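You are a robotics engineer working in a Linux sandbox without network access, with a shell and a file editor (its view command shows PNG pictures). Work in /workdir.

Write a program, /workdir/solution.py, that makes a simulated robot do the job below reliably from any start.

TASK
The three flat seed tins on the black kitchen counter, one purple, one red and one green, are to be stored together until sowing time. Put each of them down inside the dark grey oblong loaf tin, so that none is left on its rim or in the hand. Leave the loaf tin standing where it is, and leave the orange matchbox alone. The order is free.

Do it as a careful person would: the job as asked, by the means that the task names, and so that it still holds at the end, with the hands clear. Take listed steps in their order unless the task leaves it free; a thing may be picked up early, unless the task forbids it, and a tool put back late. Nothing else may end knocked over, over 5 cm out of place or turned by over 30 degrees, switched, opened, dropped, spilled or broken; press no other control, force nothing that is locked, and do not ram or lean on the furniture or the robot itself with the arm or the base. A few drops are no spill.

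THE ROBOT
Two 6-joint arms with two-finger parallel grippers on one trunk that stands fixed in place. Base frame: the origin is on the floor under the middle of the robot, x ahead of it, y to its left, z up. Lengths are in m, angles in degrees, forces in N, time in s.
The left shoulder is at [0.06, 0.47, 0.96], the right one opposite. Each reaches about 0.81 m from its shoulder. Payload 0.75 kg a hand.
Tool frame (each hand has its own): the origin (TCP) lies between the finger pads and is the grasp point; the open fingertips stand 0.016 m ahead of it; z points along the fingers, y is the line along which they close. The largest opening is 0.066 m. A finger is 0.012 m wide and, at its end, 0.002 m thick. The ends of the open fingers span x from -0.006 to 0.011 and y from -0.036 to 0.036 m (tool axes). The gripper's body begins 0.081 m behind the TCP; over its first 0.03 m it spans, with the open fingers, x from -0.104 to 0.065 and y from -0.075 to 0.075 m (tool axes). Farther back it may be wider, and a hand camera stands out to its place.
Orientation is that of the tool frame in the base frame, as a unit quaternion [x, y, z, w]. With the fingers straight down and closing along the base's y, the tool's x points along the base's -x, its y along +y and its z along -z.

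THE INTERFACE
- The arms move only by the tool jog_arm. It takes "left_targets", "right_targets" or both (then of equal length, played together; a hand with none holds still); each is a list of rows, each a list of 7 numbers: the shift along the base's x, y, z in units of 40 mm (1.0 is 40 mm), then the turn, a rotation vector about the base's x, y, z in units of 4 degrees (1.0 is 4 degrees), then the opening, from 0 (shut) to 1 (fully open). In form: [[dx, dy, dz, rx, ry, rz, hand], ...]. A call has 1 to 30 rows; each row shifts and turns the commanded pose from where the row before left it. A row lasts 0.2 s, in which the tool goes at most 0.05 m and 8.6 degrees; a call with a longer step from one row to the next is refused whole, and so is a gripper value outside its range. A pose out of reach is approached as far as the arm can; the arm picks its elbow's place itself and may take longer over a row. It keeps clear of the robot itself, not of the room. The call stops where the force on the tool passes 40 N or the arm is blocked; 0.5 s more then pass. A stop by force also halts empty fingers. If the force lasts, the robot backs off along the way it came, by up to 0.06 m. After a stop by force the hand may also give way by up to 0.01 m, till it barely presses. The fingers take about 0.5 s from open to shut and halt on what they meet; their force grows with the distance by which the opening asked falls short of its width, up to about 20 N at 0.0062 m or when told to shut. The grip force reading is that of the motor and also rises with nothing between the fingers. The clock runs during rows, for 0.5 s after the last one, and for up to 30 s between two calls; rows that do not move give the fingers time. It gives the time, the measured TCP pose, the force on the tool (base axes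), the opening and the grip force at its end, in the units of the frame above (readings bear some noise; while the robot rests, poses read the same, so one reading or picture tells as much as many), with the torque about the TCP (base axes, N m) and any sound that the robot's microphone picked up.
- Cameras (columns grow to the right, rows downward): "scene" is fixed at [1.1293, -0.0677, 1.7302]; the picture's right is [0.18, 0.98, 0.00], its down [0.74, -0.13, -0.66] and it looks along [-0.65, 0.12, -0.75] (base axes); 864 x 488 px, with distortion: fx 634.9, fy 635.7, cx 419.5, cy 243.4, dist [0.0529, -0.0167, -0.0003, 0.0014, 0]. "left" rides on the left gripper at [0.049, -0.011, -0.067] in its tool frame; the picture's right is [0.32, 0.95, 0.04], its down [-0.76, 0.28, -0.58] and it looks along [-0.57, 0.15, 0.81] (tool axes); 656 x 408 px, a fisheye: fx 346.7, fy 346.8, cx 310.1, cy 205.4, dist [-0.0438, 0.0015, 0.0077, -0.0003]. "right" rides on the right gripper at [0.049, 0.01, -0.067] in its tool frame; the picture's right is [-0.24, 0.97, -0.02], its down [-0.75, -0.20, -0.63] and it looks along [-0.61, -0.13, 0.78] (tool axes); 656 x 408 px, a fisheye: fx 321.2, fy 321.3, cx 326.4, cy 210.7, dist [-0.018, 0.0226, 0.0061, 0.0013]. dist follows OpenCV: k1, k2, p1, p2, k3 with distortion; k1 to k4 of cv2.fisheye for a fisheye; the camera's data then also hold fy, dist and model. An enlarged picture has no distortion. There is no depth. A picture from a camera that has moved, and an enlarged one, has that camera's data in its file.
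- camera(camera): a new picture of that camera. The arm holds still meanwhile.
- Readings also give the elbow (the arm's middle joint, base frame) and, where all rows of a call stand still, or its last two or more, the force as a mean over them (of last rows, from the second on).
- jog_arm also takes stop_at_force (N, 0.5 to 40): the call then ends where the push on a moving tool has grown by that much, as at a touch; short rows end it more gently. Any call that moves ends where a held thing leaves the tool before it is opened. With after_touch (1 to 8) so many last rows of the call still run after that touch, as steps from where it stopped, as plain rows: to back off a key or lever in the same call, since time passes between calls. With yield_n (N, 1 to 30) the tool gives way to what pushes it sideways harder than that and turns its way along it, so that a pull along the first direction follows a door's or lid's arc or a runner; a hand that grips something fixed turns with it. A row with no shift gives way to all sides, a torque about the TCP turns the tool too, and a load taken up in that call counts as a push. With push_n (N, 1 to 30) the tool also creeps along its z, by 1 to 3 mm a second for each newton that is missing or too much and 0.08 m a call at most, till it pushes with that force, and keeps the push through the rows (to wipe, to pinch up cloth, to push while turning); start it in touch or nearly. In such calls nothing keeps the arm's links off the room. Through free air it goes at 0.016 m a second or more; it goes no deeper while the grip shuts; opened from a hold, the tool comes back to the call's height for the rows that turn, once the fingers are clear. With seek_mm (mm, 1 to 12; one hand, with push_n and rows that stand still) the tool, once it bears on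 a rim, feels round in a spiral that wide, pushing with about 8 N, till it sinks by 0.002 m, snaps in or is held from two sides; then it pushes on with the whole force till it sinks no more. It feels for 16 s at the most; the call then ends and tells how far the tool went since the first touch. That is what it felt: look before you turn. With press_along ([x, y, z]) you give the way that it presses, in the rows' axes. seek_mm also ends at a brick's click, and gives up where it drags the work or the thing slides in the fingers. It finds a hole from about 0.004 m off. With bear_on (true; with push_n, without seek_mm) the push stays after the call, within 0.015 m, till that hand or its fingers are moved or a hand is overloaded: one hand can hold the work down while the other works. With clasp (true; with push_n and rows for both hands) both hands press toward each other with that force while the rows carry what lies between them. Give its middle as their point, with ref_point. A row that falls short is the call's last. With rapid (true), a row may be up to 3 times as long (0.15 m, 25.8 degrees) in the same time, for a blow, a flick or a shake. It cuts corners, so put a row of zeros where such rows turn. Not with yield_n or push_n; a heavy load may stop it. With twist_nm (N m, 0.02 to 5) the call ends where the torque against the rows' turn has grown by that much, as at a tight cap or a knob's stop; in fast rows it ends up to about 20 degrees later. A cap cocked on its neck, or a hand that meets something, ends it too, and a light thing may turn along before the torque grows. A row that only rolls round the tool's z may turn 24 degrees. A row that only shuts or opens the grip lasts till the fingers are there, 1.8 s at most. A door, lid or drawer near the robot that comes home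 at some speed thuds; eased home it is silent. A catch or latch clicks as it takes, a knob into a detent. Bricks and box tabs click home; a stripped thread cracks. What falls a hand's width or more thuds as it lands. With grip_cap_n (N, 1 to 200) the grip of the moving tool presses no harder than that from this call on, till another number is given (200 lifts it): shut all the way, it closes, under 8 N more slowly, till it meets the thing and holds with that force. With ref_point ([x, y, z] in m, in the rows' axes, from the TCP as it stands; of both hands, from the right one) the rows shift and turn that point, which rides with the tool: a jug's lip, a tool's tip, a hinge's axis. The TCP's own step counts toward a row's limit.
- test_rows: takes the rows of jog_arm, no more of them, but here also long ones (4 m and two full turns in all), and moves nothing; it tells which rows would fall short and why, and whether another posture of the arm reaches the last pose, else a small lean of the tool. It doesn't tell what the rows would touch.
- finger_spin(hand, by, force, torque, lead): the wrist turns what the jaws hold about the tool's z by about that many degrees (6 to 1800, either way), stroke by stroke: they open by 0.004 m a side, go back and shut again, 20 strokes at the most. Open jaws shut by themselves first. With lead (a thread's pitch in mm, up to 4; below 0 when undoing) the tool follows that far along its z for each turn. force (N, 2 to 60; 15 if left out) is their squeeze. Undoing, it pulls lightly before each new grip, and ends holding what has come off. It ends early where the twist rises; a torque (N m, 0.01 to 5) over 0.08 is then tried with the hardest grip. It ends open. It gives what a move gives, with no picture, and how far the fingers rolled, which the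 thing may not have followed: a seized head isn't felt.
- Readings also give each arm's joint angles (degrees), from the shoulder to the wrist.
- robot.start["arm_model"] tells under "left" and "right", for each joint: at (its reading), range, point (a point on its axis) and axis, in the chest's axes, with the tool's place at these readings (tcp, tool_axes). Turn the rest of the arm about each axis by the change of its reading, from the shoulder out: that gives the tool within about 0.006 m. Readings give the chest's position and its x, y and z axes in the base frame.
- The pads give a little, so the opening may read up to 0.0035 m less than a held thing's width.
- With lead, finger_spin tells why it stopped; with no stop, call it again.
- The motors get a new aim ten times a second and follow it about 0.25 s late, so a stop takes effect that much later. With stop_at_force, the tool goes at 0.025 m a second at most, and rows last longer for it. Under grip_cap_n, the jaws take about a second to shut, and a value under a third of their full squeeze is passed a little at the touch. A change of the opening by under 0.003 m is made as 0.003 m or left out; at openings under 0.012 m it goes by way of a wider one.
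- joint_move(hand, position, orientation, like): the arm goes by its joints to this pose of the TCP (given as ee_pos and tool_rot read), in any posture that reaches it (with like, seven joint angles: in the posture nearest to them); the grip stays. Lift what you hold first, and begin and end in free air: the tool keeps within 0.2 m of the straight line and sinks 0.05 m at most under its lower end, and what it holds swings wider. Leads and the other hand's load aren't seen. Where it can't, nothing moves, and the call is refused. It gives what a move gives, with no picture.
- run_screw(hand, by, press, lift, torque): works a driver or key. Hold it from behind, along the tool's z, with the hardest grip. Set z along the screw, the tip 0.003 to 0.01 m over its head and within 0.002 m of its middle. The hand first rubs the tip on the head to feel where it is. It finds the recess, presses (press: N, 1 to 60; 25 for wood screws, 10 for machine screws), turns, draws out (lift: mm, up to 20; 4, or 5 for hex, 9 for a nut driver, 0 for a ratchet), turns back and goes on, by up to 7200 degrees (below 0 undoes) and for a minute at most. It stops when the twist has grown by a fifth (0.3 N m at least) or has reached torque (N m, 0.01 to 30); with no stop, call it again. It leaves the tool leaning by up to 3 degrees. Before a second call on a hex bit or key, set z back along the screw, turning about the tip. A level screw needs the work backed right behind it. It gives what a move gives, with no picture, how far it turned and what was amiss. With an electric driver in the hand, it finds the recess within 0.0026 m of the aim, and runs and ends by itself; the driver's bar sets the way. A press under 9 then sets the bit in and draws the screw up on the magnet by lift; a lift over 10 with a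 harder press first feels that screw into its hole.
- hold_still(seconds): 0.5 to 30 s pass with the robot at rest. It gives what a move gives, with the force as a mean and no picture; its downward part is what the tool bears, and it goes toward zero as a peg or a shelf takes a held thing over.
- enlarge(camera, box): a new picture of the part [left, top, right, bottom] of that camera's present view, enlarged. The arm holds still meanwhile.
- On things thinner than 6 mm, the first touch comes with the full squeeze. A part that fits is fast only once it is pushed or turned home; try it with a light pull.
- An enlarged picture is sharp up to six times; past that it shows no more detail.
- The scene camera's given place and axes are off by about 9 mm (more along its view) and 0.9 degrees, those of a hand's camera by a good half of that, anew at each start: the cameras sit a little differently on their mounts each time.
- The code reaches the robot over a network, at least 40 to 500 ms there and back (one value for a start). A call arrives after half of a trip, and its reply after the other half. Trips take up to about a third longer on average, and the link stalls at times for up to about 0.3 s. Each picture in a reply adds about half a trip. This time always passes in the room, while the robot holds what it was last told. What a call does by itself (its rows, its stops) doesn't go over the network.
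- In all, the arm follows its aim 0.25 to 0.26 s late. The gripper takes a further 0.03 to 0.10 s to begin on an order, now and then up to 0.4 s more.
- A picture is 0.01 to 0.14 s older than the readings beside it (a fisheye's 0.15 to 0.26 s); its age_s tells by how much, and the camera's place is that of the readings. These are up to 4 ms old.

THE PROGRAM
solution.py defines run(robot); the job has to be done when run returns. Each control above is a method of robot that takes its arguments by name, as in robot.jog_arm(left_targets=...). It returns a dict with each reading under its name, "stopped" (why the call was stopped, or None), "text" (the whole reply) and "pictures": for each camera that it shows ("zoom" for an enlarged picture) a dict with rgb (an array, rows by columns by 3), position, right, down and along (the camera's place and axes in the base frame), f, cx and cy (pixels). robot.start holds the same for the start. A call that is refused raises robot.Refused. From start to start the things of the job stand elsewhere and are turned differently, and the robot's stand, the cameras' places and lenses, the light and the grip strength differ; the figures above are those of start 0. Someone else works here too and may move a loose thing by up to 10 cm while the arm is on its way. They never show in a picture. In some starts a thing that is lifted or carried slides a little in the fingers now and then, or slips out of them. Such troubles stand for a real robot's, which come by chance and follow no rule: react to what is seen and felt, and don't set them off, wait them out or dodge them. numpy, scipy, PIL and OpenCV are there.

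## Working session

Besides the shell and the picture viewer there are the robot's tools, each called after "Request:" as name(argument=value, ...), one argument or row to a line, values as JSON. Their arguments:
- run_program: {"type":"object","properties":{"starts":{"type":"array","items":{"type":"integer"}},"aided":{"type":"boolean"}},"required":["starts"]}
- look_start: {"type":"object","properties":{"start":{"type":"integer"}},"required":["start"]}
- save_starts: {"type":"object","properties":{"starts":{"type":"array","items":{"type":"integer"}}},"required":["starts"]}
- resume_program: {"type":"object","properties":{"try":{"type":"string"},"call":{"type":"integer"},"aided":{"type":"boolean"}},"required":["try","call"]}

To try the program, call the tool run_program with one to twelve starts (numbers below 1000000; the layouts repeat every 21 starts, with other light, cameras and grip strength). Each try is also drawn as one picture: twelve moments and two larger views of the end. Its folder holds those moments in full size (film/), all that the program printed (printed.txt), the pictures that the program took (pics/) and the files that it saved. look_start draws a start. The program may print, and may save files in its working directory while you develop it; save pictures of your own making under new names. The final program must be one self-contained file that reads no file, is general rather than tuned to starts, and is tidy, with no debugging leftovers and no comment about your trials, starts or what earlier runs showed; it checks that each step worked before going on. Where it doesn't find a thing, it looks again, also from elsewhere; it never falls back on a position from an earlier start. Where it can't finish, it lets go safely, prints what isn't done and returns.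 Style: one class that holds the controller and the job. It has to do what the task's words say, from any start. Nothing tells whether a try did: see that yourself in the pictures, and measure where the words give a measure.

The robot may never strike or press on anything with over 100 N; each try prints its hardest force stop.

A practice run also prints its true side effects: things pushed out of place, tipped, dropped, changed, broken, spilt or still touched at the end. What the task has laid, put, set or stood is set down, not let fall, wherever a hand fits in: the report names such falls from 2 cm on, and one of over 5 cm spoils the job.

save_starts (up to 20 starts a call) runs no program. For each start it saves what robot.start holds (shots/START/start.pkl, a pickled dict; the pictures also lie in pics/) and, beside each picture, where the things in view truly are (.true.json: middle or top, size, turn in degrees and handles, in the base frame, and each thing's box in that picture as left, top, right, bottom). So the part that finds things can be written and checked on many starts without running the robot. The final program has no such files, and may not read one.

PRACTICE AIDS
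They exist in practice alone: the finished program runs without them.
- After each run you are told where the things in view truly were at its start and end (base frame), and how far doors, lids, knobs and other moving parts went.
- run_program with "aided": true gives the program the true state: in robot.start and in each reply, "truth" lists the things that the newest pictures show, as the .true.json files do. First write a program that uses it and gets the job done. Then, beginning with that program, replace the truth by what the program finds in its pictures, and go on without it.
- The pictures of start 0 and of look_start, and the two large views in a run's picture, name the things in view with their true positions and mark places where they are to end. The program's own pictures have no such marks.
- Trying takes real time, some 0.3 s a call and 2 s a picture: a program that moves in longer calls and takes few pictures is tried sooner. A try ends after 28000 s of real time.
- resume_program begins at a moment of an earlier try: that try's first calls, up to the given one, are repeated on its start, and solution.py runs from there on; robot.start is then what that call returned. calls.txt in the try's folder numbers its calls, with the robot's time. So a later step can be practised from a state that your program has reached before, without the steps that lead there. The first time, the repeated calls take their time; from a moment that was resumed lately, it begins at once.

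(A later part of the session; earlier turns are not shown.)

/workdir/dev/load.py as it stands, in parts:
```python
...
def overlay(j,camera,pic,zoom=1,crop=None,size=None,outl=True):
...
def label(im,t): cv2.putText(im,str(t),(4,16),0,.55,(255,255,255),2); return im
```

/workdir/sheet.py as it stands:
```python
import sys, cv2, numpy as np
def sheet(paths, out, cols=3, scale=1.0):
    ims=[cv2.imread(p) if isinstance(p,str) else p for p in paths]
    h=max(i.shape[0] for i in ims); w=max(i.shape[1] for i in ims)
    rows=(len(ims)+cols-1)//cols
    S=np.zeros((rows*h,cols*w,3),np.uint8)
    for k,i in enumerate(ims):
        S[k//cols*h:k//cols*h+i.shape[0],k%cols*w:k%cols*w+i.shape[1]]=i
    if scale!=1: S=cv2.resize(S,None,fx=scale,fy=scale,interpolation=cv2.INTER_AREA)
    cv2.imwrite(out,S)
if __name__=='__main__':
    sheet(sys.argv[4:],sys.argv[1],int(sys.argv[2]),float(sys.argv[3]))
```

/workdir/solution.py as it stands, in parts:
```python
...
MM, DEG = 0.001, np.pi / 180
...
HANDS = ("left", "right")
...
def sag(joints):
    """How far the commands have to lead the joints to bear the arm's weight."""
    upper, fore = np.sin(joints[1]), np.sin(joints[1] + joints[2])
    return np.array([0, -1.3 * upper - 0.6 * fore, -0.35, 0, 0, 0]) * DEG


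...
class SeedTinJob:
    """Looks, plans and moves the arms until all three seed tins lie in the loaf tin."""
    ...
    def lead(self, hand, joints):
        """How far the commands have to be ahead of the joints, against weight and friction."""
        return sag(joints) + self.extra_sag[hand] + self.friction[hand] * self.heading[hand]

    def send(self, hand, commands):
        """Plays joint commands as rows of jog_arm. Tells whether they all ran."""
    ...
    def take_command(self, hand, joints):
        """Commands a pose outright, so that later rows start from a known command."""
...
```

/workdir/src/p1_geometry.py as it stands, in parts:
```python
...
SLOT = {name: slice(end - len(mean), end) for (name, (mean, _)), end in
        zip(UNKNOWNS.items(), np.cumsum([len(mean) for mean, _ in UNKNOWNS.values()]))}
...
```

```bash
cd /workdir && cut -c1-210 runs/011_start1/log.txt | head -90; grep -n '!!' runs/011_start1/log.txt; grep -i -n 'stop\|force' runs/011_start1/calls.txt | cut -c1-300 | head
```

```text
 look 0 #3 scene  ['green', 'loaf', 'purple', 'red'] FINDLOAF/True FIND/p/72/0.95/1 FIND/r/72/0.99/0 FIND/g/72/0.83/0 t1.5
      err loaf 5.7 -2.0 -2.1 -0.3 size -2.3 -0.5 -4.8 | p 9.4 0.6 1.0 tilt 0 0 | r 6.9 1.0 1.0 tilt 0 0 | g 6.3 -2.7 1.0 tilt 0 0 | tin 57.4 78.3 18.1
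STORE purple
   move #4 r z 120 e_tool -0.1 0.7 -1.9 dz 1.8 q [-11  33  56  25 102  41] F -21.6 3.8 -7.2 gap 66.0 
  mount right -0.7 -4.0 -15.4 True
 look 1 #5 right  ['purple', 'red'] p/67/1.0/1 r/35/0.99/1 t0.4
      err loaf -4.7 -0.5 -2.6 -0.1 size 0.2 0.6 -4.5 | p 8.4 -0.8 1.1 tilt 0 0 | r 7.3 -0.1 1.1 tilt 0 0 | tin 57.8 78.7 18.2
  grip -1.0 0.1 0.0 -0.0 0.1 cost 0 onward 3.3 0.9 0.0 0.0 0.0 0.8 4.1
   move #6 r z 120 e_tool -0.0 0.3 0.7 dz -0.7 q [  0  22  69   1  88 127] F 21.0 -1.2 6.8 gap 66.0 
   move #7 r z 79 e_tool -0.5 -0.6 1.1 dz -1.1 q [  0  23  76   1  81 127] F 2.9 -1.4 7.1 gap 66.0 
 look 2 #8 right  ['purple'] p/72/0.98/1 t0.1
      err loaf -5.9 -0.9 -2.5 -0.2 size 0.2 0.6 -4.5 | p 8.5 -0.9 1.1 tilt 0 0 | tin 57.9 78.8 18.2
   move #9 r z 43 e_tool 1.3 -0.1 0.4 dz -0.4 q [ -1  24  81   2  74 127] F 3.6 0.5 6.5 gap 66.0 
 look 3 #10 right  ['purple'] p/72/0.99/0 t0.1
      err loaf -6.0 -1.8 -2.3 -0.2 size -0.1 0.5 -4.5 | p 8.5 -0.7 1.1 tilt 0 0 | tin 57.8 78.6 18.2
   move #11 r z 19 e_tool 0.5 -0.5 -1.1 dz 1.1 q [ -1  25  84   2  70 126] F 3.2 2.0 7.2 gap 66.0 
 look 4 #12 right  ['purple'] p/68/1.0/0 t0.1
      err loaf -6.4 -1.8 -2.4 -0.2 size 0.1 0.5 -4.5 | p 8.5 -0.8 1.1 tilt 0 0 | tin 57.9 78.7 18.2
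   fingers #13 0.0 -> 57.5 33.6 tin 57.9 78.7 18.2
   move #14 r z 121 e_tool -1.6 -0.1 1.7 dz -1.7 q [ -1  21  70   2  88 126] F -1.8 -0.5 -10.6 gap 57.5 
pick True
 look 5 #15 right  ['purple'] p/54/1.0/0 t0.1
      err loaf -6.3 -1.8 -2.3 -0.2 size 0.0 0.5 -4.5 | p 8.9 -0.5 0.2 tilt 0 0 | tin 57.9 78.6 18.2
 look 6 #16 scene zoom ['green', 'loaf', 'purple', 'red'] p/72/0.75/0 r/72/1.0/1 g/72/0.98/1 t0.1
      err loaf -6.5 -1.2 -1.3 -0.3 size 1.0 0.4 -4.4 | p 9.2 0.0 -0.9 tilt 0 0 | r 7.7 0.5 0.9 tilt 0 0 | g 6.5 -1.9 0.9 tilt 0 0 | tin 58.0 78.8 17.8
  put 1.2 -62.7 180.0 -0.1 -0.5 cost -3 tin z 13 held 4.6 -0.1 11.1 pitch -0
   move #17 r z 124 e_tool 2.5 -2.8 -2.0 dz 2.0 q [ 18  55  15   2 100 115] F -26.3 -9.3 -11.3 gap 57.5 
 look 7 #18 right  ['loaf', 'purple', 'red'] r/72/0.64/1 p/55/0.67/0 t0.1
      err loaf -4.1 0.8 -1.0 -0.1 size -0.1 -0.1 -2.7 | p 5.5 0.5 -1.6 tilt 10 9 | r 6.2 1.0 0.9 tilt 0 0 | tin 57.9 78.7 17.8
 look 8 #19 scene zoom ['green', 'loaf', 'purple', 'red'] p/72/0.67/1 r/72/1.0/0 g/72/1.0/0 t0.1
      err loaf -3.8 1.4 -0.3 -0.1 size 0.7 0.1 -2.7 | p 4.5 0.2 -0.3 tilt 10 11 | r 6.2 1.1 0.8 tilt 0 0 | g 4.5 -1.7 0.8 tilt 0 0 | tin 58.0 78.8 17.7
  put -3.3 -60.5 180.5 0.1 -0.8 cost -3 tin z 13 held 4.6 -0.1 10.8 pitch 0
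   move #20 r z 84 e_tool -0.2 -0.7 -4.3 dz 4.3 q [ 17  58  15   2 101 113] F -9.2 -3.1 -0.1 gap 57.5 
 look 9 #21 right  ['loaf', 'purple', 'red'] p/56/0.64/0 r/42/1.0/0 t0.1
      err loaf -3.1 1.9 -0.2 0.0 size -0.1 -0.0 -2.3 | p 5.0 0.4 0.7 tilt 5 6 | r 6.2 1.3 0.8 tilt 0 0 | tin 58.0 78.8 17.6
  put -5.7 -61.5 180.8 0.2 -0.7 cost -3 tin z 13 held 4.6 -0.1 10.8 pitch 0
   move #22 r z 44 e_tool -0.9 0.7 -0.9 dz 0.8 q [ 16  62  15   3 101 113] F -32.6 -9.2 -8.6 gap 57.5 
 look 10 #23 right  ['purple'] p/58/0.92/0 t0.1
      err loaf -3.1 1.9 -0.1 0.0 size -0.1 -0.0 -2.3 | p 4.8 0.3 -0.2 tilt 1 1 | tin 58.0 78.8 17.6
 look 11 #24 scene zoom ['green', 'loaf', 'red'] r/72/1.0/0 g/72/0.99/0 p/71/0.5/0 t0.2
      err loaf -3.1 1.9 0.2 -0.0 size -0.0 -0.0 -2.4 | r 5.9 1.4 0.8 tilt 0 0 | g 3.9 -1.6 0.8 tilt 0 0 | tin 58.0 78.8 17.6
  put -6.4 -62.6 179.3 -0.4 0.1 cost -3 tin z 13 held 4.1 -0.2 11.2 pitch -0
   move #25 r z 24 e_tool -1.9 0.7 0.5 dz -0.5 q [ 16  63  18   2  99 114] F -29.8 -9.5 -1.5 gap 57.5 
   fingers #26 64.5 -> 64.4 0.0 tin 58.0 78.8 17.6
  !! 27 jog_arm stopped in row 4 (right hand): the force on the tool passed its limit at 40 N (the readings are from after the stop); the commanded pose is now the measured one []
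   move #28 r z 123 e_tool -0.4 0.9 84.4 dz -84.4 q [ 16  62  18   1  99 115] F 11.3 2.9 1.8 gap 64.4 STOPPED
stop: None
put True
   move #29 r z 123 e_tool -1.4 0.3 3.2 dz -3.4 q [ 10  45  37  21  80 113] F 32.5 6.0 9.2 gap 64.4 
 look 12 #30 right  ['green', 'loaf', 'purple', 'red'] p/72/1.0/0 r/55/1.0/0 g/49/1.0/1 t0.1
      err loaf -2.2 1.2 0.3 -0.0 size -0.6 -0.1 -2.3 | p 5.5 -1.3 -0.2 tilt 0 1 | r 5.9 1.3 0.8 tilt 0 0 | g 4.3 -2.3 0.8 tilt 0 0 | tin 58.0 78.7 17.5
   move #31 r z 123 e_tool 0.0 1.3 -0.8 dz 0.9 q [ 10  45  36  21  81 113] F -30.7 -5.4 -11.1 gap 64.4 
 look 13 #32 scene  ['green', 'loaf', 'purple', 'red'] r/72/0.99/0 g/72/0.83/0 p/45/0.91/0 t0.2
      err loaf -2.1 1.0 0.5 -0.1 size -0.7 -0.2 -2.3 | p 5.4 -1.2 0.3 tilt 0 2 | r 5.7 1.4 0.8 tilt 0 0 | g 4.2 -2.2 0.8 tilt 0 0 | tin 57.9 78.6 17.6
STORE red
   move #33 r z 123 e_tool 0.5 2.3 2.6 dz -1.7 q [-5 36 51 25 77 99] F 25.3 -0.8 6.3 gap 64.4 
 look 14 #34 right  ['loaf', 'red'] r/72/1.0/1 t0.1
      err loaf -1.5 1.1 0.3 -0.1 size -1.3 -0.3 -2.0 | r 5.2 0.9 0.8 tilt 0 0 | tin 57.9 78.6 17.6
  grip 0.1 -0.0 0.0 0.1 -0.0 cost 0 onward 2.0 0.6 0.1 0.0 0.1 0.6 4.3
   move #35 r z 123 e_tool 1.1 -0.6 -1.7 dz 1.7 q [  3  54  15   1 110  79] F -19.5 -1.9 -7.3 gap 64.4 
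   move #36 r z 79 e_tool -0.5 -1.1 1.4 dz -1.4 q [ 3 50 33  1 97 79] F 36.3 1.6 8.3 gap 64.4 
 look 15 #37 right  ['red'] r/72/1.0/0 t0.1
      err loaf -1.5 1.0 0.3 -0.1 size -1.4 -0.4 -2.1 | r 5.1 0.9 0.8 tilt 0 0 | tin 57.9 78.5 17.6
   move #38 r z 43 e_tool 0.6 -1.1 -1.3 dz 1.3 q [ 2 49 40  2 91 79] F 30.6 1.6 5.2 gap 64.4 
   move #39 r z 43 e_tool -0.1 -1.4 1.1 dz -1.1 q [ 3 49 41  1 90 79] F 33.3 1.6 5.1 gap 64.4 
   move #40 r z 43 e_tool -0.7 5.0 -1.2 dz 1.2 q [ 3 50 39  2 90 79] F -30.0 -2.3 -7.0 gap 64.4 
   move #41 r z 43 e_tool 0.6 -2.5 0.0 dz -0.0 q [ 3 49 40  2 91 79] F 31.2 1.7 3.1 gap 64.4 
 look 16 #42 right  ['red'] r/69/1.0/0 t0.1
      err loaf -1.6 1.0 0.4 -0.1 size -1.4 -0.4 -2.1 | r 5.1 1.0 0.8 tilt 0 0 | tin 57.9 78.5 17.6
   move #43 r z 43 e_tool 0.9 -0.8 -0.1 dz 0.1 q [ 3 49 41  2 90 79] F 32.5 1.8 4.9 gap 64.4 
 look 17 #44 right  ['red'] r/72/0.99/0 t0.1
      err loaf -1.6 1.0 0.4 -0.1 size -1.4 -0.4 -2.1 | r 5.1 0.9 0.8 tilt 0 0 | tin 57.9 78.5 17.6
   move #45 r z 19 e_tool 0.7 -0.6 2.9 dz -2.9 q [ 3 49 45  2 85 79] F 16.2 0.8 12.8 gap 63.9 
 look 18 #46 right  ['red'] r/61/1.0/0 t0.1
      err loaf -1.6 1.1 0.1 -0.1 size -1.3 -0.3 -2.0 | r 5.1 0.8 0.8 tilt 0 0 | tin 57.9 78.6 17.6
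   move #47 r z 19 e_tool 0.2 0.1 0.6 dz -0.6 q [ 3 49 45  1 86 79] F -19.6 -1.5 -3.3 gap 64.4 
 look 19 #48 right  ['red'] r/64/1.0/0 t0.1
      err loaf -1.7 1.1 0.2 -0.1 size -1.3 -0.3 -2.0 | r 5.1 0.9 0.8 tilt 0 0 | tin 57.9 78.5 17.6
   fingers #49 0.0 -> 57.5 32.3 tin 57.9 78.5 17.6
   move #50 r z 123 e_tool -0.7 1.5 -1.3 dz 1.3 q [  3  55  13   1 111  79] F 6.5 0.5 5.8 gap 57.5 
pick True
 look 20 #51 right  ['red'] r/58/1.0/1 t0.1
      err loaf -1.7 1.1 0.3 -0.1 size -1.4 -0.4 -2.0 | r 6.0 0.6 -0.1 tilt 0 1 | tin 57.9 78.5 17.6
 look 21 #52 scene zoom ['green', 'loaf', 'purple', 'red'] g/72/1.0/0 r/59/0.96/0 p/45/0.97/0 t0.1
      err loaf -1.4 1.0 0.6 -0.1 size -1.3 -0.5 -2.1 | p 5.1 -1.2 0.2 tilt 0 1 | r 5.5 1.1 0.4 tilt 0 1 | g 4.0 -2.4 0.7 tilt 0 0 | tin 57.9 78.5 17.5
  put 2.7 61.0 175.9 -0.2 0.2 cost -1 tin z 13 held 5.4 -0.2 13.4 pitch -0
   move #53 r z 127 e_tool -1.8 -0.7 -1.7 dz 1.7 q [ 24  31  54   1  94 125] F 21.8 8.5 6.8 gap 57.5 
 look 22 #54 right  ['purple', 'red'] r/58/0.95/1 p/52/0.94/1 t0.1
      err loaf -1.7 1.4 0.6 -0.1 size -1.2 -0.5 -2.0 | p 5.1 -1.1 0.6 tilt 0 1 | r 4.9 -0.2 4.6 tilt 0 7 | tin 57.9 78.5 17.5
 look 23 #55 scene zoom ['green', 'loaf', 'purple'] g/72/0.99/0 r/64/0.46/8 p/45/1.0/0 t0.1
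45:  !! 27 jog_arm stopped in row 4 (right hand): the force on the tool passed its limit at 40 N (the readings are from after the stop); the commanded pose is now the measured one []
145:  !! 90 jog_arm stopped in row 7 (right hand): the force on the tool passed its limit at 40 N (the readings are from after the stop); the commanded pose is now the measured one []
153:  !! 94 jog_arm stopped in row 5 (right hand): the force on the tool passed its limit at 40 N (the readings are from after the stop); the commanded pose is now the measured one []
161:  !! 98 jog_arm stopped in row 6 (right hand): the force on the tool passed its limit at 40 N (the readings are from after the stop); the commanded pose is now the measured one []
172:  !! 106 jog_arm stopped in row 4 (right hand): the force on the tool passed its limit at 40 N (the readings are from after the stop); the commanded pose is now the measured one []
```

View /workdir/runs/011_start1/film.png

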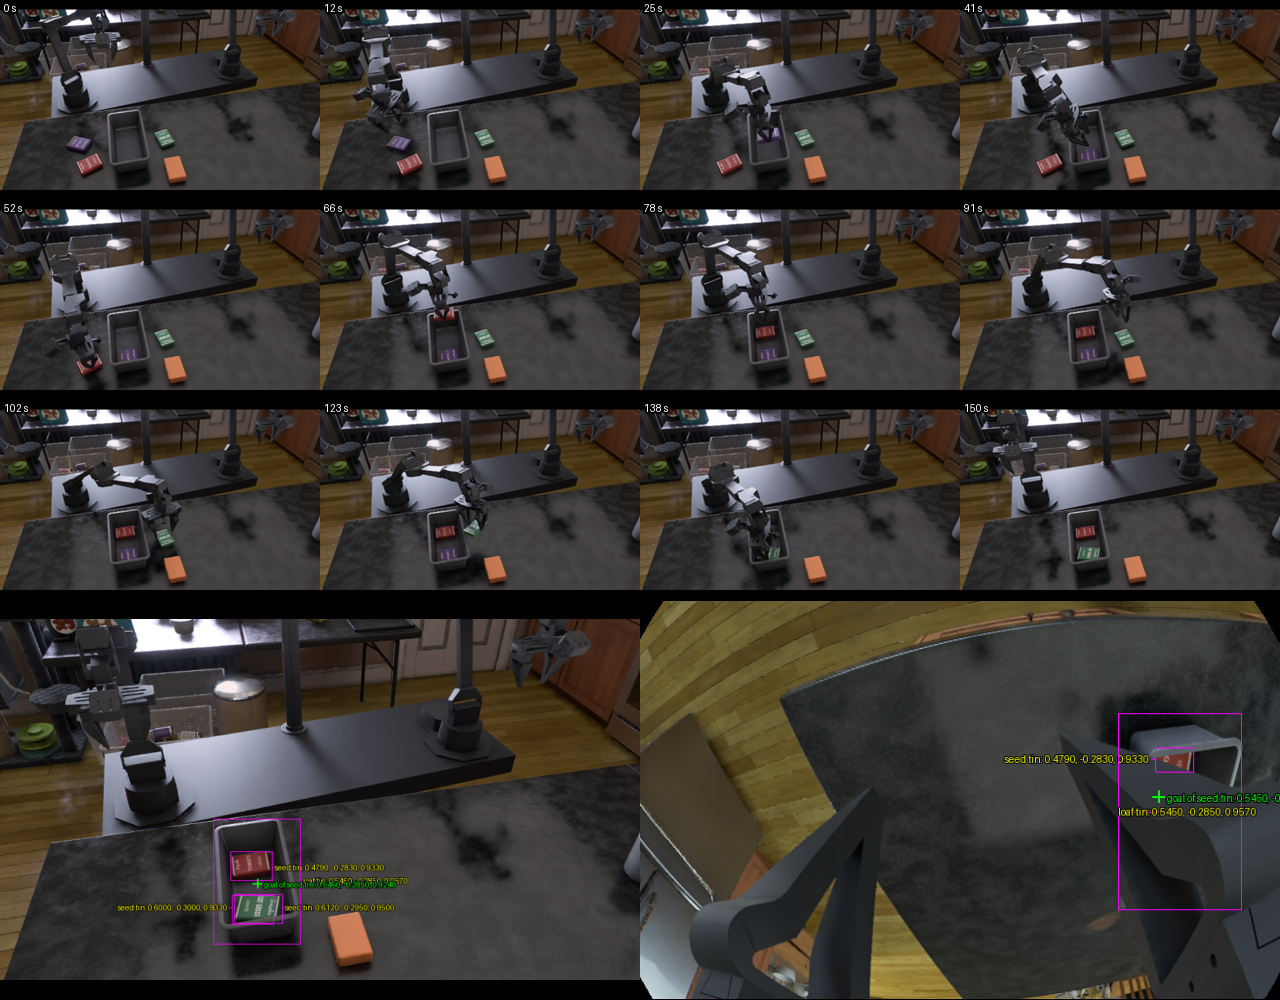

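```bash
cd /workdir && sed -n 138,175p runs/011_start1/log.txt | grep -v ' err ' | cut -c1-150; cat > dev/e5.py <<'E'

def run(robot):
    j=SeedTinJob(robot)
    def Q(b): b=b*DEG; s=55*DEG-b/2; return np.array([0,s,b,0,160*DEG-s-b,0])
    for h in HANDS:
        j.take_command(h,Q(60)); out=[]; stops=[]
        def go(b0,b1,step):
            n=int(np.ceil(abs(b1-b0)/step)); j.heading[h]=np.sign(Q(b1)-Q(b0))
            ok=j.send(h,[Q(b)+j.lead(h,Q(b)) for b in np.linspace(b0,b1,n+1)]); return ok
        B=[60,45,35,25,15,25,35,45]; L=[]
        for a,b in zip(B,B[1:]):
            ok=go(a,b,1.5); out.append('%d'%norm(j.reading[h+'_wrist_force']) if ok else 'S'); L.append((j.command[h]-j.joints[h])/DEG)
        for step in (3,7): stops+=['-' if go(45,15,step) else 'S','-' if go(15,45,step) else 'S']
        print(h[0],' '.join(out),''.join(stops),'b',np.round((L[0]-L[-1])[[1,2,4]]/2,2),'sag',np.round((L[0]+L[-1])[[1,2,4]]/2-sag(Q(45))[[1,2,4]]/DEG,2))
E
cat src/p*.py dev/e5.py > solution.py
```

```text
   move #87 r z 123 e_tool 0.6 0.5 3.1 dz -3.0 q [  34   55   16   -1   92 -151] F -4.2 -2.4 -10.4 gap 57.5 
pick True
 look 34 #88 right  ['green', 'purple'] g/58/0.99/1 p/39/0.74/6 t0.1
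 look 35 #89 scene zoom ['green', 'loaf', 'purple', 'red'] r/72/1.0/1 g/72/0.84/1 p/46/0.99/1 t0.1
  put -3.5 -70.2 165.6 7.4 -0.2 cost 4 tin z 31 held 6.6 -0.2 13.5 pitch 7
  !! 90 jog_arm stopped in row 7 (right hand): the force on the tool passed its limit at 40 N (the readings are from after the stop); the commanded po
   move #91 r z 143 e_tool 115.6 -98.3 41.3 dz -25.7 q [  32   54   18   -1   91 -125] F 18.3 12.0 10.3 gap 57.5 STOPPED
stop: None
 look 36 #92 right  ['green', 'red'] g/58/0.99/0 r/29/0.93/2 t0.1
 look 37 #93 scene zoom ['green', 'loaf', 'purple', 'red'] r/72/1.0/0 g/72/0.88/2 p/46/1.0/0 t0.1
  put -3.4 -71.4 159.3 7.5 0.4 cost 4 tin z 31 held 6.6 -0.2 13.7 pitch 7
  !! 94 jog_arm stopped in row 5 (right hand): the force on the tool passed its limit at 40 N (the readings are from after the stop); the commanded po
   move #95 r z 103 e_tool 102.8 -104.9 4.3 dz 8.4 q [  31   53   20   -1   90 -110] F -20.7 -12.1 -12.4 gap 57.5 STOPPED
stop: None
 look 38 #96 right  ['green', 'red'] g/58/1.0/0 r/53/0.68/2 t0.1
 look 39 #97 scene zoom ['green', 'loaf', 'purple', 'red'] r/72/1.0/0 g/72/0.85/1 p/46/1.0/0 t0.1
  put -2.8 -70.4 166.2 7.1 0.0 cost 4 tin z 30 held 6.5 -0.1 13.4 pitch 6
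  !! 98 jog_arm stopped in row 6 (right hand): the force on the tool passed its limit at 40 N (the readings are from after the stop); the commanded po
   move #99 r z 63 e_tool 108.8 -83.2 -34.8 dz 47.8 q [ 30  53  21   0  90 -90] F -22.2 -12.7 -12.4 gap 57.5 STOPPED
stop: None
 look 40 #100 right  ['green', 'red'] g/58/0.94/0 r/46/0.83/2 t0.1
 look 41 #101 scene zoom ['green', 'loaf', 'purple', 'red'] r/72/0.99/0 g/66/0.86/1 p/46/0.99/0 t0.1
  put -3.3 -70.4 165.1 6.4 0.1 cost 4 tin z 30 held 6.3 -0.1 13.5 pitch 6
   move #103 r z 43 e_tool 1.5 2.8 -15.6 dz 15.7 q [ 15  58  21   6  95 127] F -23.7 -6.4 1.0 gap 57.5 
   move #104 r z 43 e_tool 2.5 -0.2 -2.9 dz 3.2 q [ 15  59  23   7  93 128] F -0.8 1.1 7.0 gap 57.5 
   fingers #105 64.5 -> 64.4 0.2 tin 57.9 78.4 17.3
  !! 106 jog_arm stopped in row 4 (right hand): the force on the tool passed its limit at 40 N (the readings are from after the stop); the commanded p
   move #107 r z 123 e_tool -7.2 -0.4 62.8 dz -63.2 q [ 15  58  21   7  94 128] F -16.7 -4.4 -7.4 gap 64.4 STOPPED
stop: None
put True
```

Request:
run_program(
  starts=[1,0,3,4,6,7,8,9],
  aided=true,
)

```text
start 1: the program ran to its end; ended at 54 s after 24 calls; force stops 0; side effects: none; picture: runs/012_start1/film.png
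truly, at the start (base frame, m): seed tin middle [0.478, -0.467, 0.928], turned -36.0 degrees; loaf tin top [0.548, -0.286, 0.924], turned 174.0 degrees; seed tin middle [0.591, -0.438, 0.928], turned -166.0 degrees; seed tin middle [0.558, -0.139, 0.928], turned -85.0 degrees; loaf tin middle [0.548, -0.286, 0.957], turned 174.0 degrees
truly, at the end (base frame, m): seed tin middle [0.478, -0.467, 0.928], turned -36.0 degrees; loaf tin top [0.548, -0.286, 0.924], turned 174.0 degrees; seed tin middle [0.591, -0.438, 0.928], turned -166.0 degrees; seed tin middle [0.558, -0.139, 0.928], turned -85.0 degrees; mug middle [0.735, 0.491, 0.964], turned 124.0 degrees; loaf tin middle [0.548, -0.286, 0.957], turned 174.0 degrees; soap dispenser pump middle [0.933, 0.535, 1.078], slid to -0.0 (shut 0.0, open 0.013); soap dispenser middle [0.932, 0.525, 0.988], turned -96.0 degrees; matchbox middle [0.714, -0.154, 0.934], turned 84.0 degrees
truly, parts that move: soap dispenser pump slides from 0 (shut) to 13 (open) mm: -0 at the start, -0 to -0 on the way, -0 at the end
l 22 25 28 26 33 29 24 ---- b [ 0.86 -0.03 -0.2 ] sag [-0.03 -0.09 -0.02]
r 28 32 35 34 39 34 29 ---- b [ 1.02 -0.26 -0.25] sag [-0.32  0.42 -0.36]

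start 0: the program ran to its end; ended at 59 s after 24 calls; force stops 0; side effects: none; picture: runs/012_start0/film.png
truly, at the start (base frame, m): seed tin middle [0.451, -0.245, 0.915], turned 68.0 degrees; loaf tin top [0.619, -0.074, 0.911], turned 168.0 degrees; seed tin middle [0.66, -0.239, 0.915], turned -21.0 degrees; seed tin middle [0.575, 0.086, 0.915], turned -63.0 degrees; loaf tin middle [0.619, -0.074, 0.944], turned 168.0 degrees
truly, at the end (base frame, m): seed tin middle [0.451, -0.245, 0.915], turned 68.0 degrees; loaf tin top [0.619, -0.074, 0.911], turned 168.0 degrees; seed tin middle [0.66, -0.239, 0.915], turned -21.0 degrees; seed tin middle [0.575, 0.086, 0.915], turned -63.0 degrees; mug middle [0.68, 0.552, 0.951], turned 130.0 degrees; soap dispenser pump middle [0.872, 0.619, 1.065], slid to -0.0 (shut 0.0, open 0.013); soap dispenser middle [0.872, 0.609, 0.975], turned -90.0 degrees; loaf tin middle [0.619, -0.074, 0.944], turned 168.0 degrees
truly, parts that move: soap dispenser pump slides from 0 (shut) to 13 (open) mm: -0 at the start, -0 to -0 on the way, -0 at the end
l 24 27 31 26 35 32 26 ---- b [ 1.2  -0.47  0.25] sag [-0.37  0.35 -0.35]
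r 23 28 29 30 34 31 26 ---- b [ 0.94 -0.13 -0.25] sag [-0.27  0.28 -0.32]

start 3: the program ran to its end; ended at 54 s after 24 calls; force stops 0; side effects: none; picture: runs/012_start3/film.png
truly, at the start (base frame, m): seed tin middle [0.517, -0.314, 0.911], turned 103.0 degrees; loaf tin top [0.577, -0.063, 0.906], turned -177.0 degrees; seed tin middle [0.632, -0.205, 0.911], turned 138.0 degrees; seed tin middle [0.55, 0.083, 0.911], turned -160.0 degrees; loaf tin middle [0.577, -0.063, 0.937], turned -177.0 degrees; mug middle [0.652, 0.449, 0.945], turned 142.0 degrees
truly, at the end (base frame, m): seed tin middle [0.517, -0.314, 0.911], turned 103.0 degrees; loaf tin top [0.577, -0.063, 0.906], turned -177.0 degrees; seed tin middle [0.632, -0.205, 0.911], turned 138.0 degrees; seed tin middle [0.55, 0.083, 0.911], turned -160.0 degrees; mug middle [0.652, 0.449, 0.945], turned 142.0 degrees; soap dispenser pump middle [0.837, 0.502, 1.06], slid to -0.0 (shut 0.0, open 0.013); soap dispenser middle [0.837, 0.492, 0.97], turned -87.0 degrees; peninsula top drawer middle [0.559, -0.413, 0.775], slid to 0.079 (shut 0.0, open 0.41); matchbox middle [0.719, 0.095, 0.915], turned 93.0 degrees; ranch bottle middle [0.97, 0.67, 1.17], turned 93.0 degrees; loaf tin middle [0.577, -0.063, 0.937], turned -177.0 degrees
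truly, parts that move: soap dispenser pump slides from 0 (shut) to 13 (open) mm: -0 at the start, -0 to -0 on the way, -0 at the end; peninsula top drawer slides from 0 (shut) to 410 (open) mm: 79 at the start, 79 to 79 on the way, 79 at the end
l 26 32 35 33 37 33 29 ---- b [ 1.13 -0.57  0.13] sag [-0.22  0.2  -0.28]
r 26 30 34 31 37 33 23 ---- b [ 0.97 -0.06 -0.29] sag [-0.33  0.38 -0.42]

start 4: the program ran to its end; ended at 54 s after 24 calls; force stops 0; side effects: none; picture: runs/012_start4/film.png
truly, at the start (base frame, m): seed tin middle [0.398, -0.108, 0.914], turned -179.0 degrees; loaf tin top [0.598, 0.004, 0.909], turned 177.0 degrees; seed tin middle [0.618, -0.105, 0.914], turned -97.0 degrees; seed tin middle [0.486, 0.177, 0.914], turned 77.0 degrees; loaf tin middle [0.598, 0.004, 0.941], turned 177.0 degrees
truly, at the end (base frame, m): seed tin middle [0.398, -0.108, 0.914], turned -179.0 degrees; loaf tin top [0.598, 0.004, 0.909], turned 177.0 degrees; seed tin middle [0.618, -0.105, 0.914], turned -97.0 degrees; seed tin middle [0.486, 0.177, 0.914], turned 77.0 degrees; mug middle [0.651, 0.597, 0.949], turned 127.0 degrees; soap dispenser middle [0.845, 0.643, 0.974], turned -93.0 degrees; matchbox middle [0.755, 0.147, 0.919], turned 87.0 degrees
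l 24 3 29 29 33 30 26 ---- b [ 0.91 -0.19  0.02] sag [-0.23  0.31 -0.44]
r 25 29 33 31 36 32 27 ---- b [ 1.21 -0.59  0.24] sag [-0.3   0.22 -0.17]

start 6: the program ran to its end; ended at 54 s after 24 calls; force stops 0; side effects: none; picture: runs/012_start6/film.png
truly, at the start (base frame, m): seed tin middle [0.45, -0.133, 0.926], turned -89.0 degrees; loaf tin top [0.58, -0.017, 0.92], turned 176.0 degrees; seed tin middle [0.575, -0.156, 0.926], turned -149.0 degrees; seed tin middle [0.522, 0.106, 0.926], turned -101.0 degrees; loaf tin middle [0.58, -0.017, 0.949], turned 176.0 degrees
truly, at the end (base frame, m): seed tin middle [0.45, -0.133, 0.926], turned -89.0 degrees; loaf tin top [0.58, -0.017, 0.92], turned 176.0 degrees; seed tin middle [0.575, -0.156, 0.926], turned -149.0 degrees; seed tin middle [0.522, 0.106, 0.926], turned -101.0 degrees; mug middle [0.729, 0.489, 0.96], turned 77.0 degrees; soap dispenser pump middle [0.904, 0.485, 1.074], slid to -0.0 (shut 0.0, open 0.013); soap dispenser middle [0.904, 0.475, 0.985], turned -94.0 degrees; matchbox middle [0.739, 0.122, 0.93], turned 86.0 degrees
truly, parts that move: soap dispenser pump slides from 0 (shut) to 13 (open) mm: -0 at the start, -0 to -0 on the way, -0 at the end; peninsula second drawer slides from 0 (shut) to 410 (open) mm: 0 at the start, 0 to 0 on the way, 0 at the end
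l 23 30 34 32 37 32 28 ---- b [ 1.14 -0.69  0.17] sag [-0.1   0.06 -0.33]
r 22 27 30 26 34 30 25 ---- b [ 1.19 -0.63  0.35] sag [-0.29  0.32 -0.33]

start 7: the program ran to its end; ended at 61 s after 24 calls; force stops 0; side effects: none; picture: runs/012_start7/film.png
truly, at the start (base frame, m): seed tin middle [0.311, -0.259, 0.928], turned 43.0 degrees; loaf tin top [0.487, -0.096, 0.923], turned -171.0 degrees; seed tin middle [0.54, -0.281, 0.928], turned 142.0 degrees; seed tin middle [0.435, 0.127, 0.928], turned -135.0 degrees; loaf tin middle [0.487, -0.096, 0.955], turned -171.0 degrees
truly, at the end (base frame, m): seed tin middle [0.311, -0.259, 0.928], turned 43.0 degrees; loaf tin top [0.487, -0.096, 0.923], turned -171.0 degrees; seed tin middle [0.54, -0.281, 0.928], turned 142.0 degrees; seed tin middle [0.435, 0.127, 0.928], turned -135.0 degrees; mug middle [0.71, 0.481, 0.963], turned 170.0 degrees; soap dispenser pump middle [0.884, 0.55, 1.078], slid to -0.0 (shut 0.0, open 0.013); soap dispenser middle [0.883, 0.54, 0.988], turned -95.0 degrees; loaf tin middle [0.487, -0.096, 0.955], turned -171.0 degrees; matchbox middle [0.611, 0.061, 0.933], turned 85.0 degrees
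truly, parts that move: soap dispenser pump slides from 0 (shut) to 13 (open) mm: -0 at the start, -0 to -0 on the way, -0 at the end
l 24 28 30 28 35 31 27 ---- b [ 1.2  -0.54  0.31] sag [-0.24  0.21 -0.34]
r 27 30 33 30 37 33 30 ---- b [ 1.15 -0.5   0.16] sag [-0.17  0.02 -0.04]

start 8: the program ran to its end; ended at 54 s after 24 calls; force stops 0; side effects: none; picture: runs/012_start8/film.png
truly, at the start (base frame, m): seed tin middle [0.385, -0.337, 0.928], turned 6.0 degrees; loaf tin top [0.528, -0.149, 0.923], turned -180.0 degrees; seed tin middle [0.604, -0.293, 0.928], turned 146.0 degrees; seed tin middle [0.549, -0.007, 0.928], turned 105.0 degrees; loaf tin middle [0.528, -0.149, 0.952], turned -180.0 degrees; mug middle [0.625, 0.604, 0.963], turned 130.0 degrees
truly, at the end (base frame, m): seed tin middle [0.385, -0.337, 0.928], turned 6.0 degrees; loaf tin top [0.528, -0.149, 0.923], turned -180.0 degrees; seed tin middle [0.604, -0.293, 0.928], turned 146.0 degrees; seed tin middle [0.549, -0.007, 0.928], turned 105.0 degrees; mug middle [0.625, 0.604, 0.963], turned 130.0 degrees; soap dispenser pump middle [0.817, 0.67, 1.077], slid to -0.0 (shut 0.0, open 0.013); soap dispenser middle [0.817, 0.66, 0.987], turned -90.0 degrees; loaf tin middle [0.528, -0.149, 0.952], turned -180.0 degrees; pint glass middle [1.017, 0.46, 0.993], turned 90.0 degrees
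truly, parts that move: soap dispenser pump slides from 0 (shut) to 13 (open) mm: -0 at the start, -0 to -0 on the way, -0 at the end
l 23 26 30 27 35 31 28 ---- b [ 1.35 -0.7   0.44] sag [-0.21  0.07 -0.11]
r 27 31 34 33 36 33 28 ---- b [ 1.05 -0.52  0.15] sag [-0.29  0.31 -0.45]

start 9: the program ran to its end; ended at 53 s after 24 calls; force stops 0; side effects: none; picture: runs/012_start9/film.png
truly, at the start (base frame, m): seed tin middle [0.474, -0.179, 0.922], turned -175.0 degrees; loaf tin top [0.624, -0.021, 0.917], turned 175.0 degrees; seed tin middle [0.58, -0.18, 0.922], turned 17.0 degrees; seed tin middle [0.57, 0.129, 0.922], turned -51.0 degrees; loaf tin middle [0.624, -0.021, 0.947], turned 175.0 degrees
truly, at the end (base frame, m): seed tin middle [0.474, -0.179, 0.922], turned -175.0 degrees; loaf tin top [0.624, -0.021, 0.917], turned 175.0 degrees; seed tin middle [0.58, -0.18, 0.922], turned 17.0 degrees; seed tin middle [0.57, 0.129, 0.922], turned -51.0 degrees; mug middle [0.74, 0.565, 0.958], turned 125.0 degrees; soap dispenser pump middle [0.938, 0.612, 1.072], slid to -0.0 (shut 0.0, open 0.013); soap dispenser middle [0.937, 0.602, 0.982], turned -95.0 degrees; matchbox middle [0.788, 0.114, 0.928], turned 85.0 degrees
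truly, parts that move: soap dispenser pump slides from 0 (shut) to 13 (open) mm: -0 at the start, -0 to -0 on the way, -0 at the end
l 24 29 32 7 34 31 28 ---- b [ 0.92  0.04 -0.21] sag [-0.36  0.51 -0.51]
r 26 29 33 33 36 32 28 ---- b [ 0.96 -0.39 -0.06] sag [-0.2   0.11 -0.17]
```

```bash
cd /workdir && cat > dev/e5.py <<'E'

import pickle
def run(robot):
    j=SeedTinJob(robot); D={}
    def Q(b): b=b*DEG; s=55*DEG-b/2; return np.array([0,s,b,0,160*DEG-s-b,0])
    rng=np.random.default_rng(0)
    for h in HANDS:
        j.take_command(h,Q(45)); L=[]; d=np.array([1,1,-1,1,1,1])*np.array([.05,.12,.12,.08,.08,.08])*DEG
        for s in [1]*22+[-1]*36:
            j.send(h,[j.command[h]+s*d]); L.append((j.command[h],j.joints[h],j.reading[h+'_wrist_force']))
        for k in range(4):
            j.send(h,[j.command[h]]*5); L.append((j.command[h],j.joints[h],j.reading[h+'_wrist_force']))
        D[h]=L; out={}
        q=Q(45)
        for k in range(48):
            mode=k//2%4; sg=1 if k%2 else -1
            q1=Q(48+sg*rng.uniform(2,5))+np.array([1,0,0,1,0,1])*sg*rng.uniform(1,2)*DEG; j.heading[h]=np.sign(q1-q)
            n=(4,8,8,14)[mode]; t=np.linspace(0,1,n+1)
            if mode>=2: t=(1-np.cos(np.pi*t))/2
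            C=[q+(q1-q)*u for u in t]; j.send(h,[c+j.lead(h,c) for c in C+C[-1:]]); q=q1
            out.setdefault((mode,sg),[]).append((j.command[h]-j.joints[h]-sag(q))/DEG)
        for k in sorted(out): print(h[0],k,np.round(np.mean(out[k],0),2),np.round(np.std(out[k],0),2))
    pickle.dump(D,open('d.pkl','wb'))
E
cat src/p*.py dev/e5.py > solution.py
```

```text
(no output)
```

Request:
run_program(
  starts=[9],
  aided=true,
)

```text
start 9: the program ran to its end; ended at 362 s after 222 calls; force stops 0; side effects: none; picture: runs/013_start9/film.png
truly, at the start (base frame, m): seed tin middle [0.474, -0.179, 0.922], turned -175.0 degrees; loaf tin top [0.624, -0.021, 0.917], turned 175.0 degrees; seed tin middle [0.58, -0.18, 0.922], turned 17.0 degrees; seed tin middle [0.57, 0.129, 0.922], turned -51.0 degrees; loaf tin middle [0.624, -0.021, 0.947], turned 175.0 degrees
truly, at the end (base frame, m): seed tin middle [0.474, -0.179, 0.922], turned -175.0 degrees; loaf tin top [0.624, -0.021, 0.917], turned 175.0 degrees; seed tin middle [0.58, -0.18, 0.922], turned 17.0 degrees; seed tin middle [0.57, 0.129, 0.922], turned -51.0 degrees; mug middle [0.74, 0.565, 0.958], turned 125.0 degrees; soap dispenser pump middle [0.938, 0.612, 1.072], slid to -0.0 (shut 0.0, open 0.013); soap dispenser middle [0.937, 0.602, 0.982], turned -95.0 degrees
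truly, parts that move: soap dispenser pump slides from 0 (shut) to 13 (open) mm: -0 at the start, -0 to -0 on the way, -0 at the end
l (0, -1) [-0.28  0.99 -0.67 -0.04  0.3  -0.36] [0.08 0.12 0.31 0.09 0.29 0.19]
l (0, 1) [ 0.15 -0.98  0.05  0.18  0.02  0.1 ] [0.1  0.15 0.31 0.09 0.29 0.16]
l (1, -1) [-0.12  1.06 -0.71 -0.18  0.27 -0.16] [0.17 0.07 0.14 0.13 0.2  0.21]
l (1, 1) [ 0.03 -0.95  0.01  0.29  0.03  0.  ] [0.14 0.19 0.3  0.21 0.24 0.24]
l (2, -1) [-0.17  1.1  -0.81 -0.2   0.32 -0.23] [0.11 0.18 0.23 0.13 0.08 0.21]
l (2, 1) [ 0.1  -1.16  0.33  0.29 -0.18  0.08] [0.06 0.29 0.41 0.06 0.2  0.11]
l (3, -1) [-0.19  1.04 -0.69 -0.2   0.3  -0.13] [0.12 0.25 0.47 0.21 0.36 0.13]
l (3, 1) [ 0.07 -1.02  0.18  0.27 -0.03 -0.09] [0.08 0.22 0.39 0.18 0.29 0.17]
r (0, -1) [-0.16  0.61 -0.46 -0.09  0.12 -0.1 ] [0.11 0.64 0.33 0.21 0.14 0.24]
r (0, 1) [ 0.13 -1.08  0.18  0.24 -0.01  0.21] [0.08 0.21 0.32 0.14 0.29 0.14]
r (1, -1) [-0.16  0.92 -0.52 -0.04  0.16 -0.  ] [0.07 0.13 0.31 0.12 0.24 0.18]
r (1, 1) [ 0.06 -1.17  0.25  0.28  0.06  0.06] [0.11 0.17 0.27 0.16 0.2  0.18]
r (2, -1) [-0.19  0.98 -0.66 -0.15  0.19 -0.12] [0.05 0.17 0.31 0.1  0.23 0.09]
r (2, 1) [ 0.08 -1.13  0.34  0.35 -0.05  0.14] [0.05 0.05 0.13 0.14 0.17 0.17]
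r (3, -1) [-0.09  0.84 -0.49 -0.26  0.14  0.01] [0.08 0.19 0.32 0.16 0.18 0.11]
r (3, 1) [ 0.09 -1.04  0.19  0.22  0.07  0.07] [0.06 0.18 0.3  0.15 0.25 0.06]
```

```bash
cd /workdir && cat runs/013_start9/printed.txt | tr -s ' '; python3 - <<'E'
import pickle,numpy as np,cv2
D=pickle.load(open('runs/013_start9/d.pkl','rb')); im=np.full((600,1800,3),255,np.uint8)
for r,h in enumerate(D):
    c=np.degrees([l[0] for l in D[h]]); m=np.degrees([l[1] for l in D[h]])
    for k in range(6):
        sc=230/np.ptp(c[:,k])
        for a,col in ((c[:,k]-(c[:,k].max()+c[:,k].min())/2,(200,0,0)),(m[:,k]-(m[:,k].max()+m[:,k].min())/2,(0,0,220))):
            for i,v in enumerate(a): cv2.circle(im,(int(k*300+10+i*4.5),int(r*300+150-v*sc)),2,col,-1)
        cv2.putText(im,'%s q%d span %.1f'%(h,k+1,np.ptp(c[:,k])),(k*300+10,r*300+18),0,.5,(0,0,0))
cv2.imwrite('pics/a.png',im)
E
```

```text
l (0, -1) [-0.28 0.99 -0.67 -0.04 0.3 -0.36] [0.08 0.12 0.31 0.09 0.29 0.19]
l (0, 1) [ 0.15 -0.98 0.05 0.18 0.02 0.1 ] [0.1 0.15 0.31 0.09 0.29 0.16]
l (1, -1) [-0.12 1.06 -0.71 -0.18 0.27 -0.16] [0.17 0.07 0.14 0.13 0.2 0.21]
l (1, 1) [ 0.03 -0.95 0.01 0.29 0.03 0. ] [0.14 0.19 0.3 0.21 0.24 0.24]
l (2, -1) [-0.17 1.1 -0.81 -0.2 0.32 -0.23] [0.11 0.18 0.23 0.13 0.08 0.21]
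l (2, 1) [ 0.1 -1.16 0.33 0.29 -0.18 0.08] [0.06 0.29 0.41 0.06 0.2 0.11]
l (3, -1) [-0.19 1.04 -0.69 -0.2 0.3 -0.13] [0.12 0.25 0.47 0.21 0.36 0.13]
l (3, 1) [ 0.07 -1.02 0.18 0.27 -0.03 -0.09] [0.08 0.22 0.39 0.18 0.29 0.17]
r (0, -1) [-0.16 0.61 -0.46 -0.09 0.12 -0.1 ] [0.11 0.64 0.33 0.21 0.14 0.24]
r (0, 1) [ 0.13 -1.08 0.18 0.24 -0.01 0.21] [0.08 0.21 0.32 0.14 0.29 0.14]
r (1, -1) [-0.16 0.92 -0.52 -0.04 0.16 -0. ] [0.07 0.13 0.31 0.12 0.24 0.18]
r (1, 1) [ 0.06 -1.17 0.25 0.28 0.06 0.06] [0.11 0.17 0.27 0.16 0.2 0.18]
r (2, -1) [-0.19 0.98 -0.66 -0.15 0.19 -0.12] [0.05 0.17 0.31 0.1 0.23 0.09]
r (2, 1) [ 0.08 -1.13 0.34 0.35 -0.05 0.14] [0.05 0.05 0.13 0.14 0.17 0.17]
r (3, -1) [-0.09 0.84 -0.49 -0.26 0.14 0.01] [0.08 0.19 0.32 0.16 0.18 0.11]
r (3, 1) [ 0.09 -1.04 0.19 0.22 0.07 0.07] [0.06 0.18 0.3 0.15 0.25 0.06]
```

View /workdir/pics/a.png

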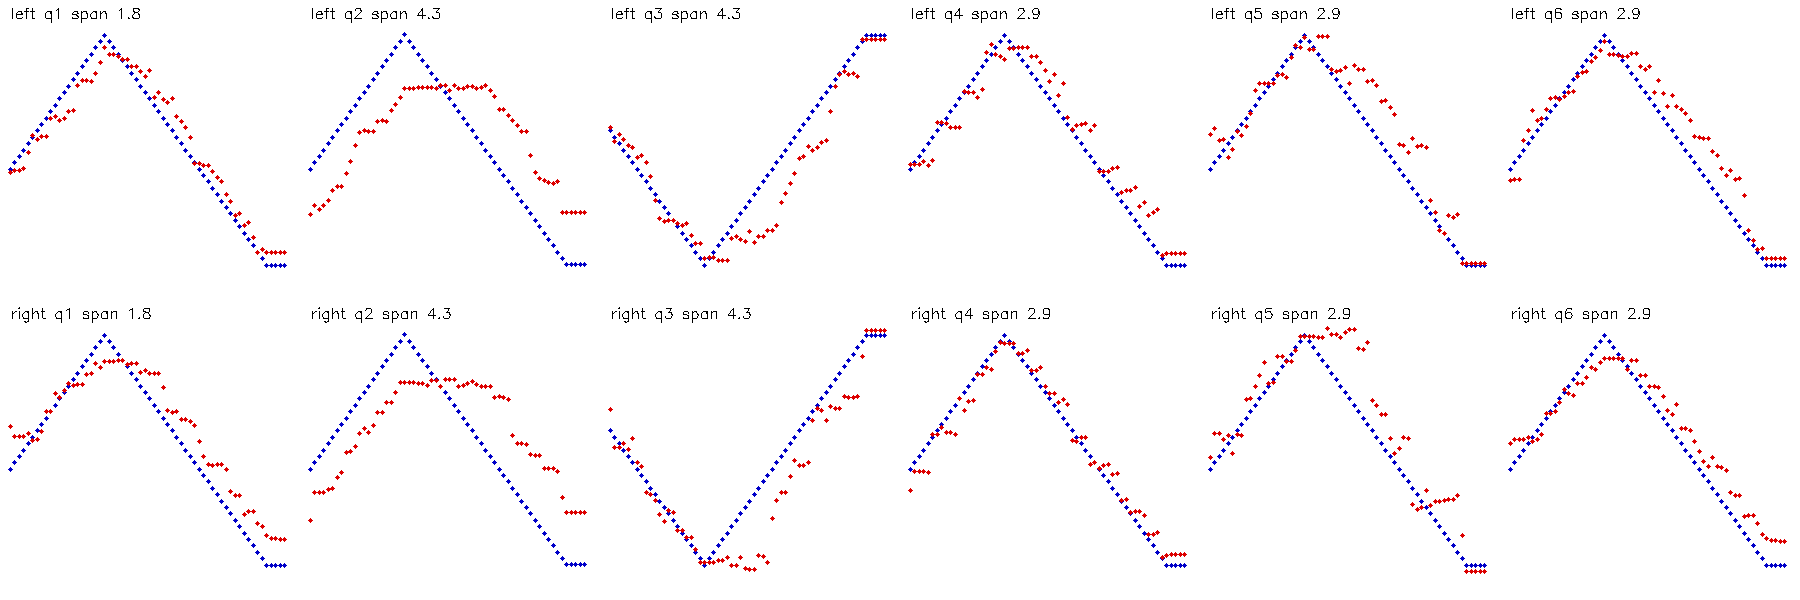

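```bash
cd /workdir && cat >> dev/load.py <<'E'
def load_run(d):
    d=d if '/' in d else sorted(glob.glob(f'runs/*_start{d}'))[-1]
    D=pickle.load(open(d+'/looks.pkl','rb')); return D
def restore(D,k,when='after'):
    l=D['looks'][k]; pic=dict(l['picture']); pic['rgb']=cv2.imdecode(pic['rgb'],1)
    j=SeedTinJob(SimpleNamespace(start=D['start'],camera=lambda camera:{'pictures':{camera:pic}},enlarge=lambda **k:{'pictures':{'zoom':pic}}))
    import copy; j.__dict__.update(copy.deepcopy(l[when]))
    for h in HANDS:
        if j.belief.cov[SLOT[h,'mount'],SLOT[h,'mount']][0,0]<1e-5: del j.finger_fields[h]
    return j,l,pic
E
cat > dev/show.py <<'E'
exec(open('dev/load.py').read())
ims=[]
for a in sys.argv[1:]:
    run_,ks=a.split(':'); D=load_run(run_)
    for k in ks.split(','):
        j,l,pic=restore(D,int(k)); z=(2,'loaf',(656,408)) if l['camera']=='scene' and l['zoom_on'] is None else (.76,) if l['camera']=='scene' else ()
        ims.append(label(overlay(j,l['camera'],pic,*z),f"{run_}:{k} {''.join(s[0] for s in sorted(l['seen']))}"))
sheet(ims,'pics/a.png',3 if len(ims)!=4 else 2,.9)
E
python3 dev/show.py runs/011_start1:1,4,5,7,9,10,11,22,23
```

```text
(no output)
```

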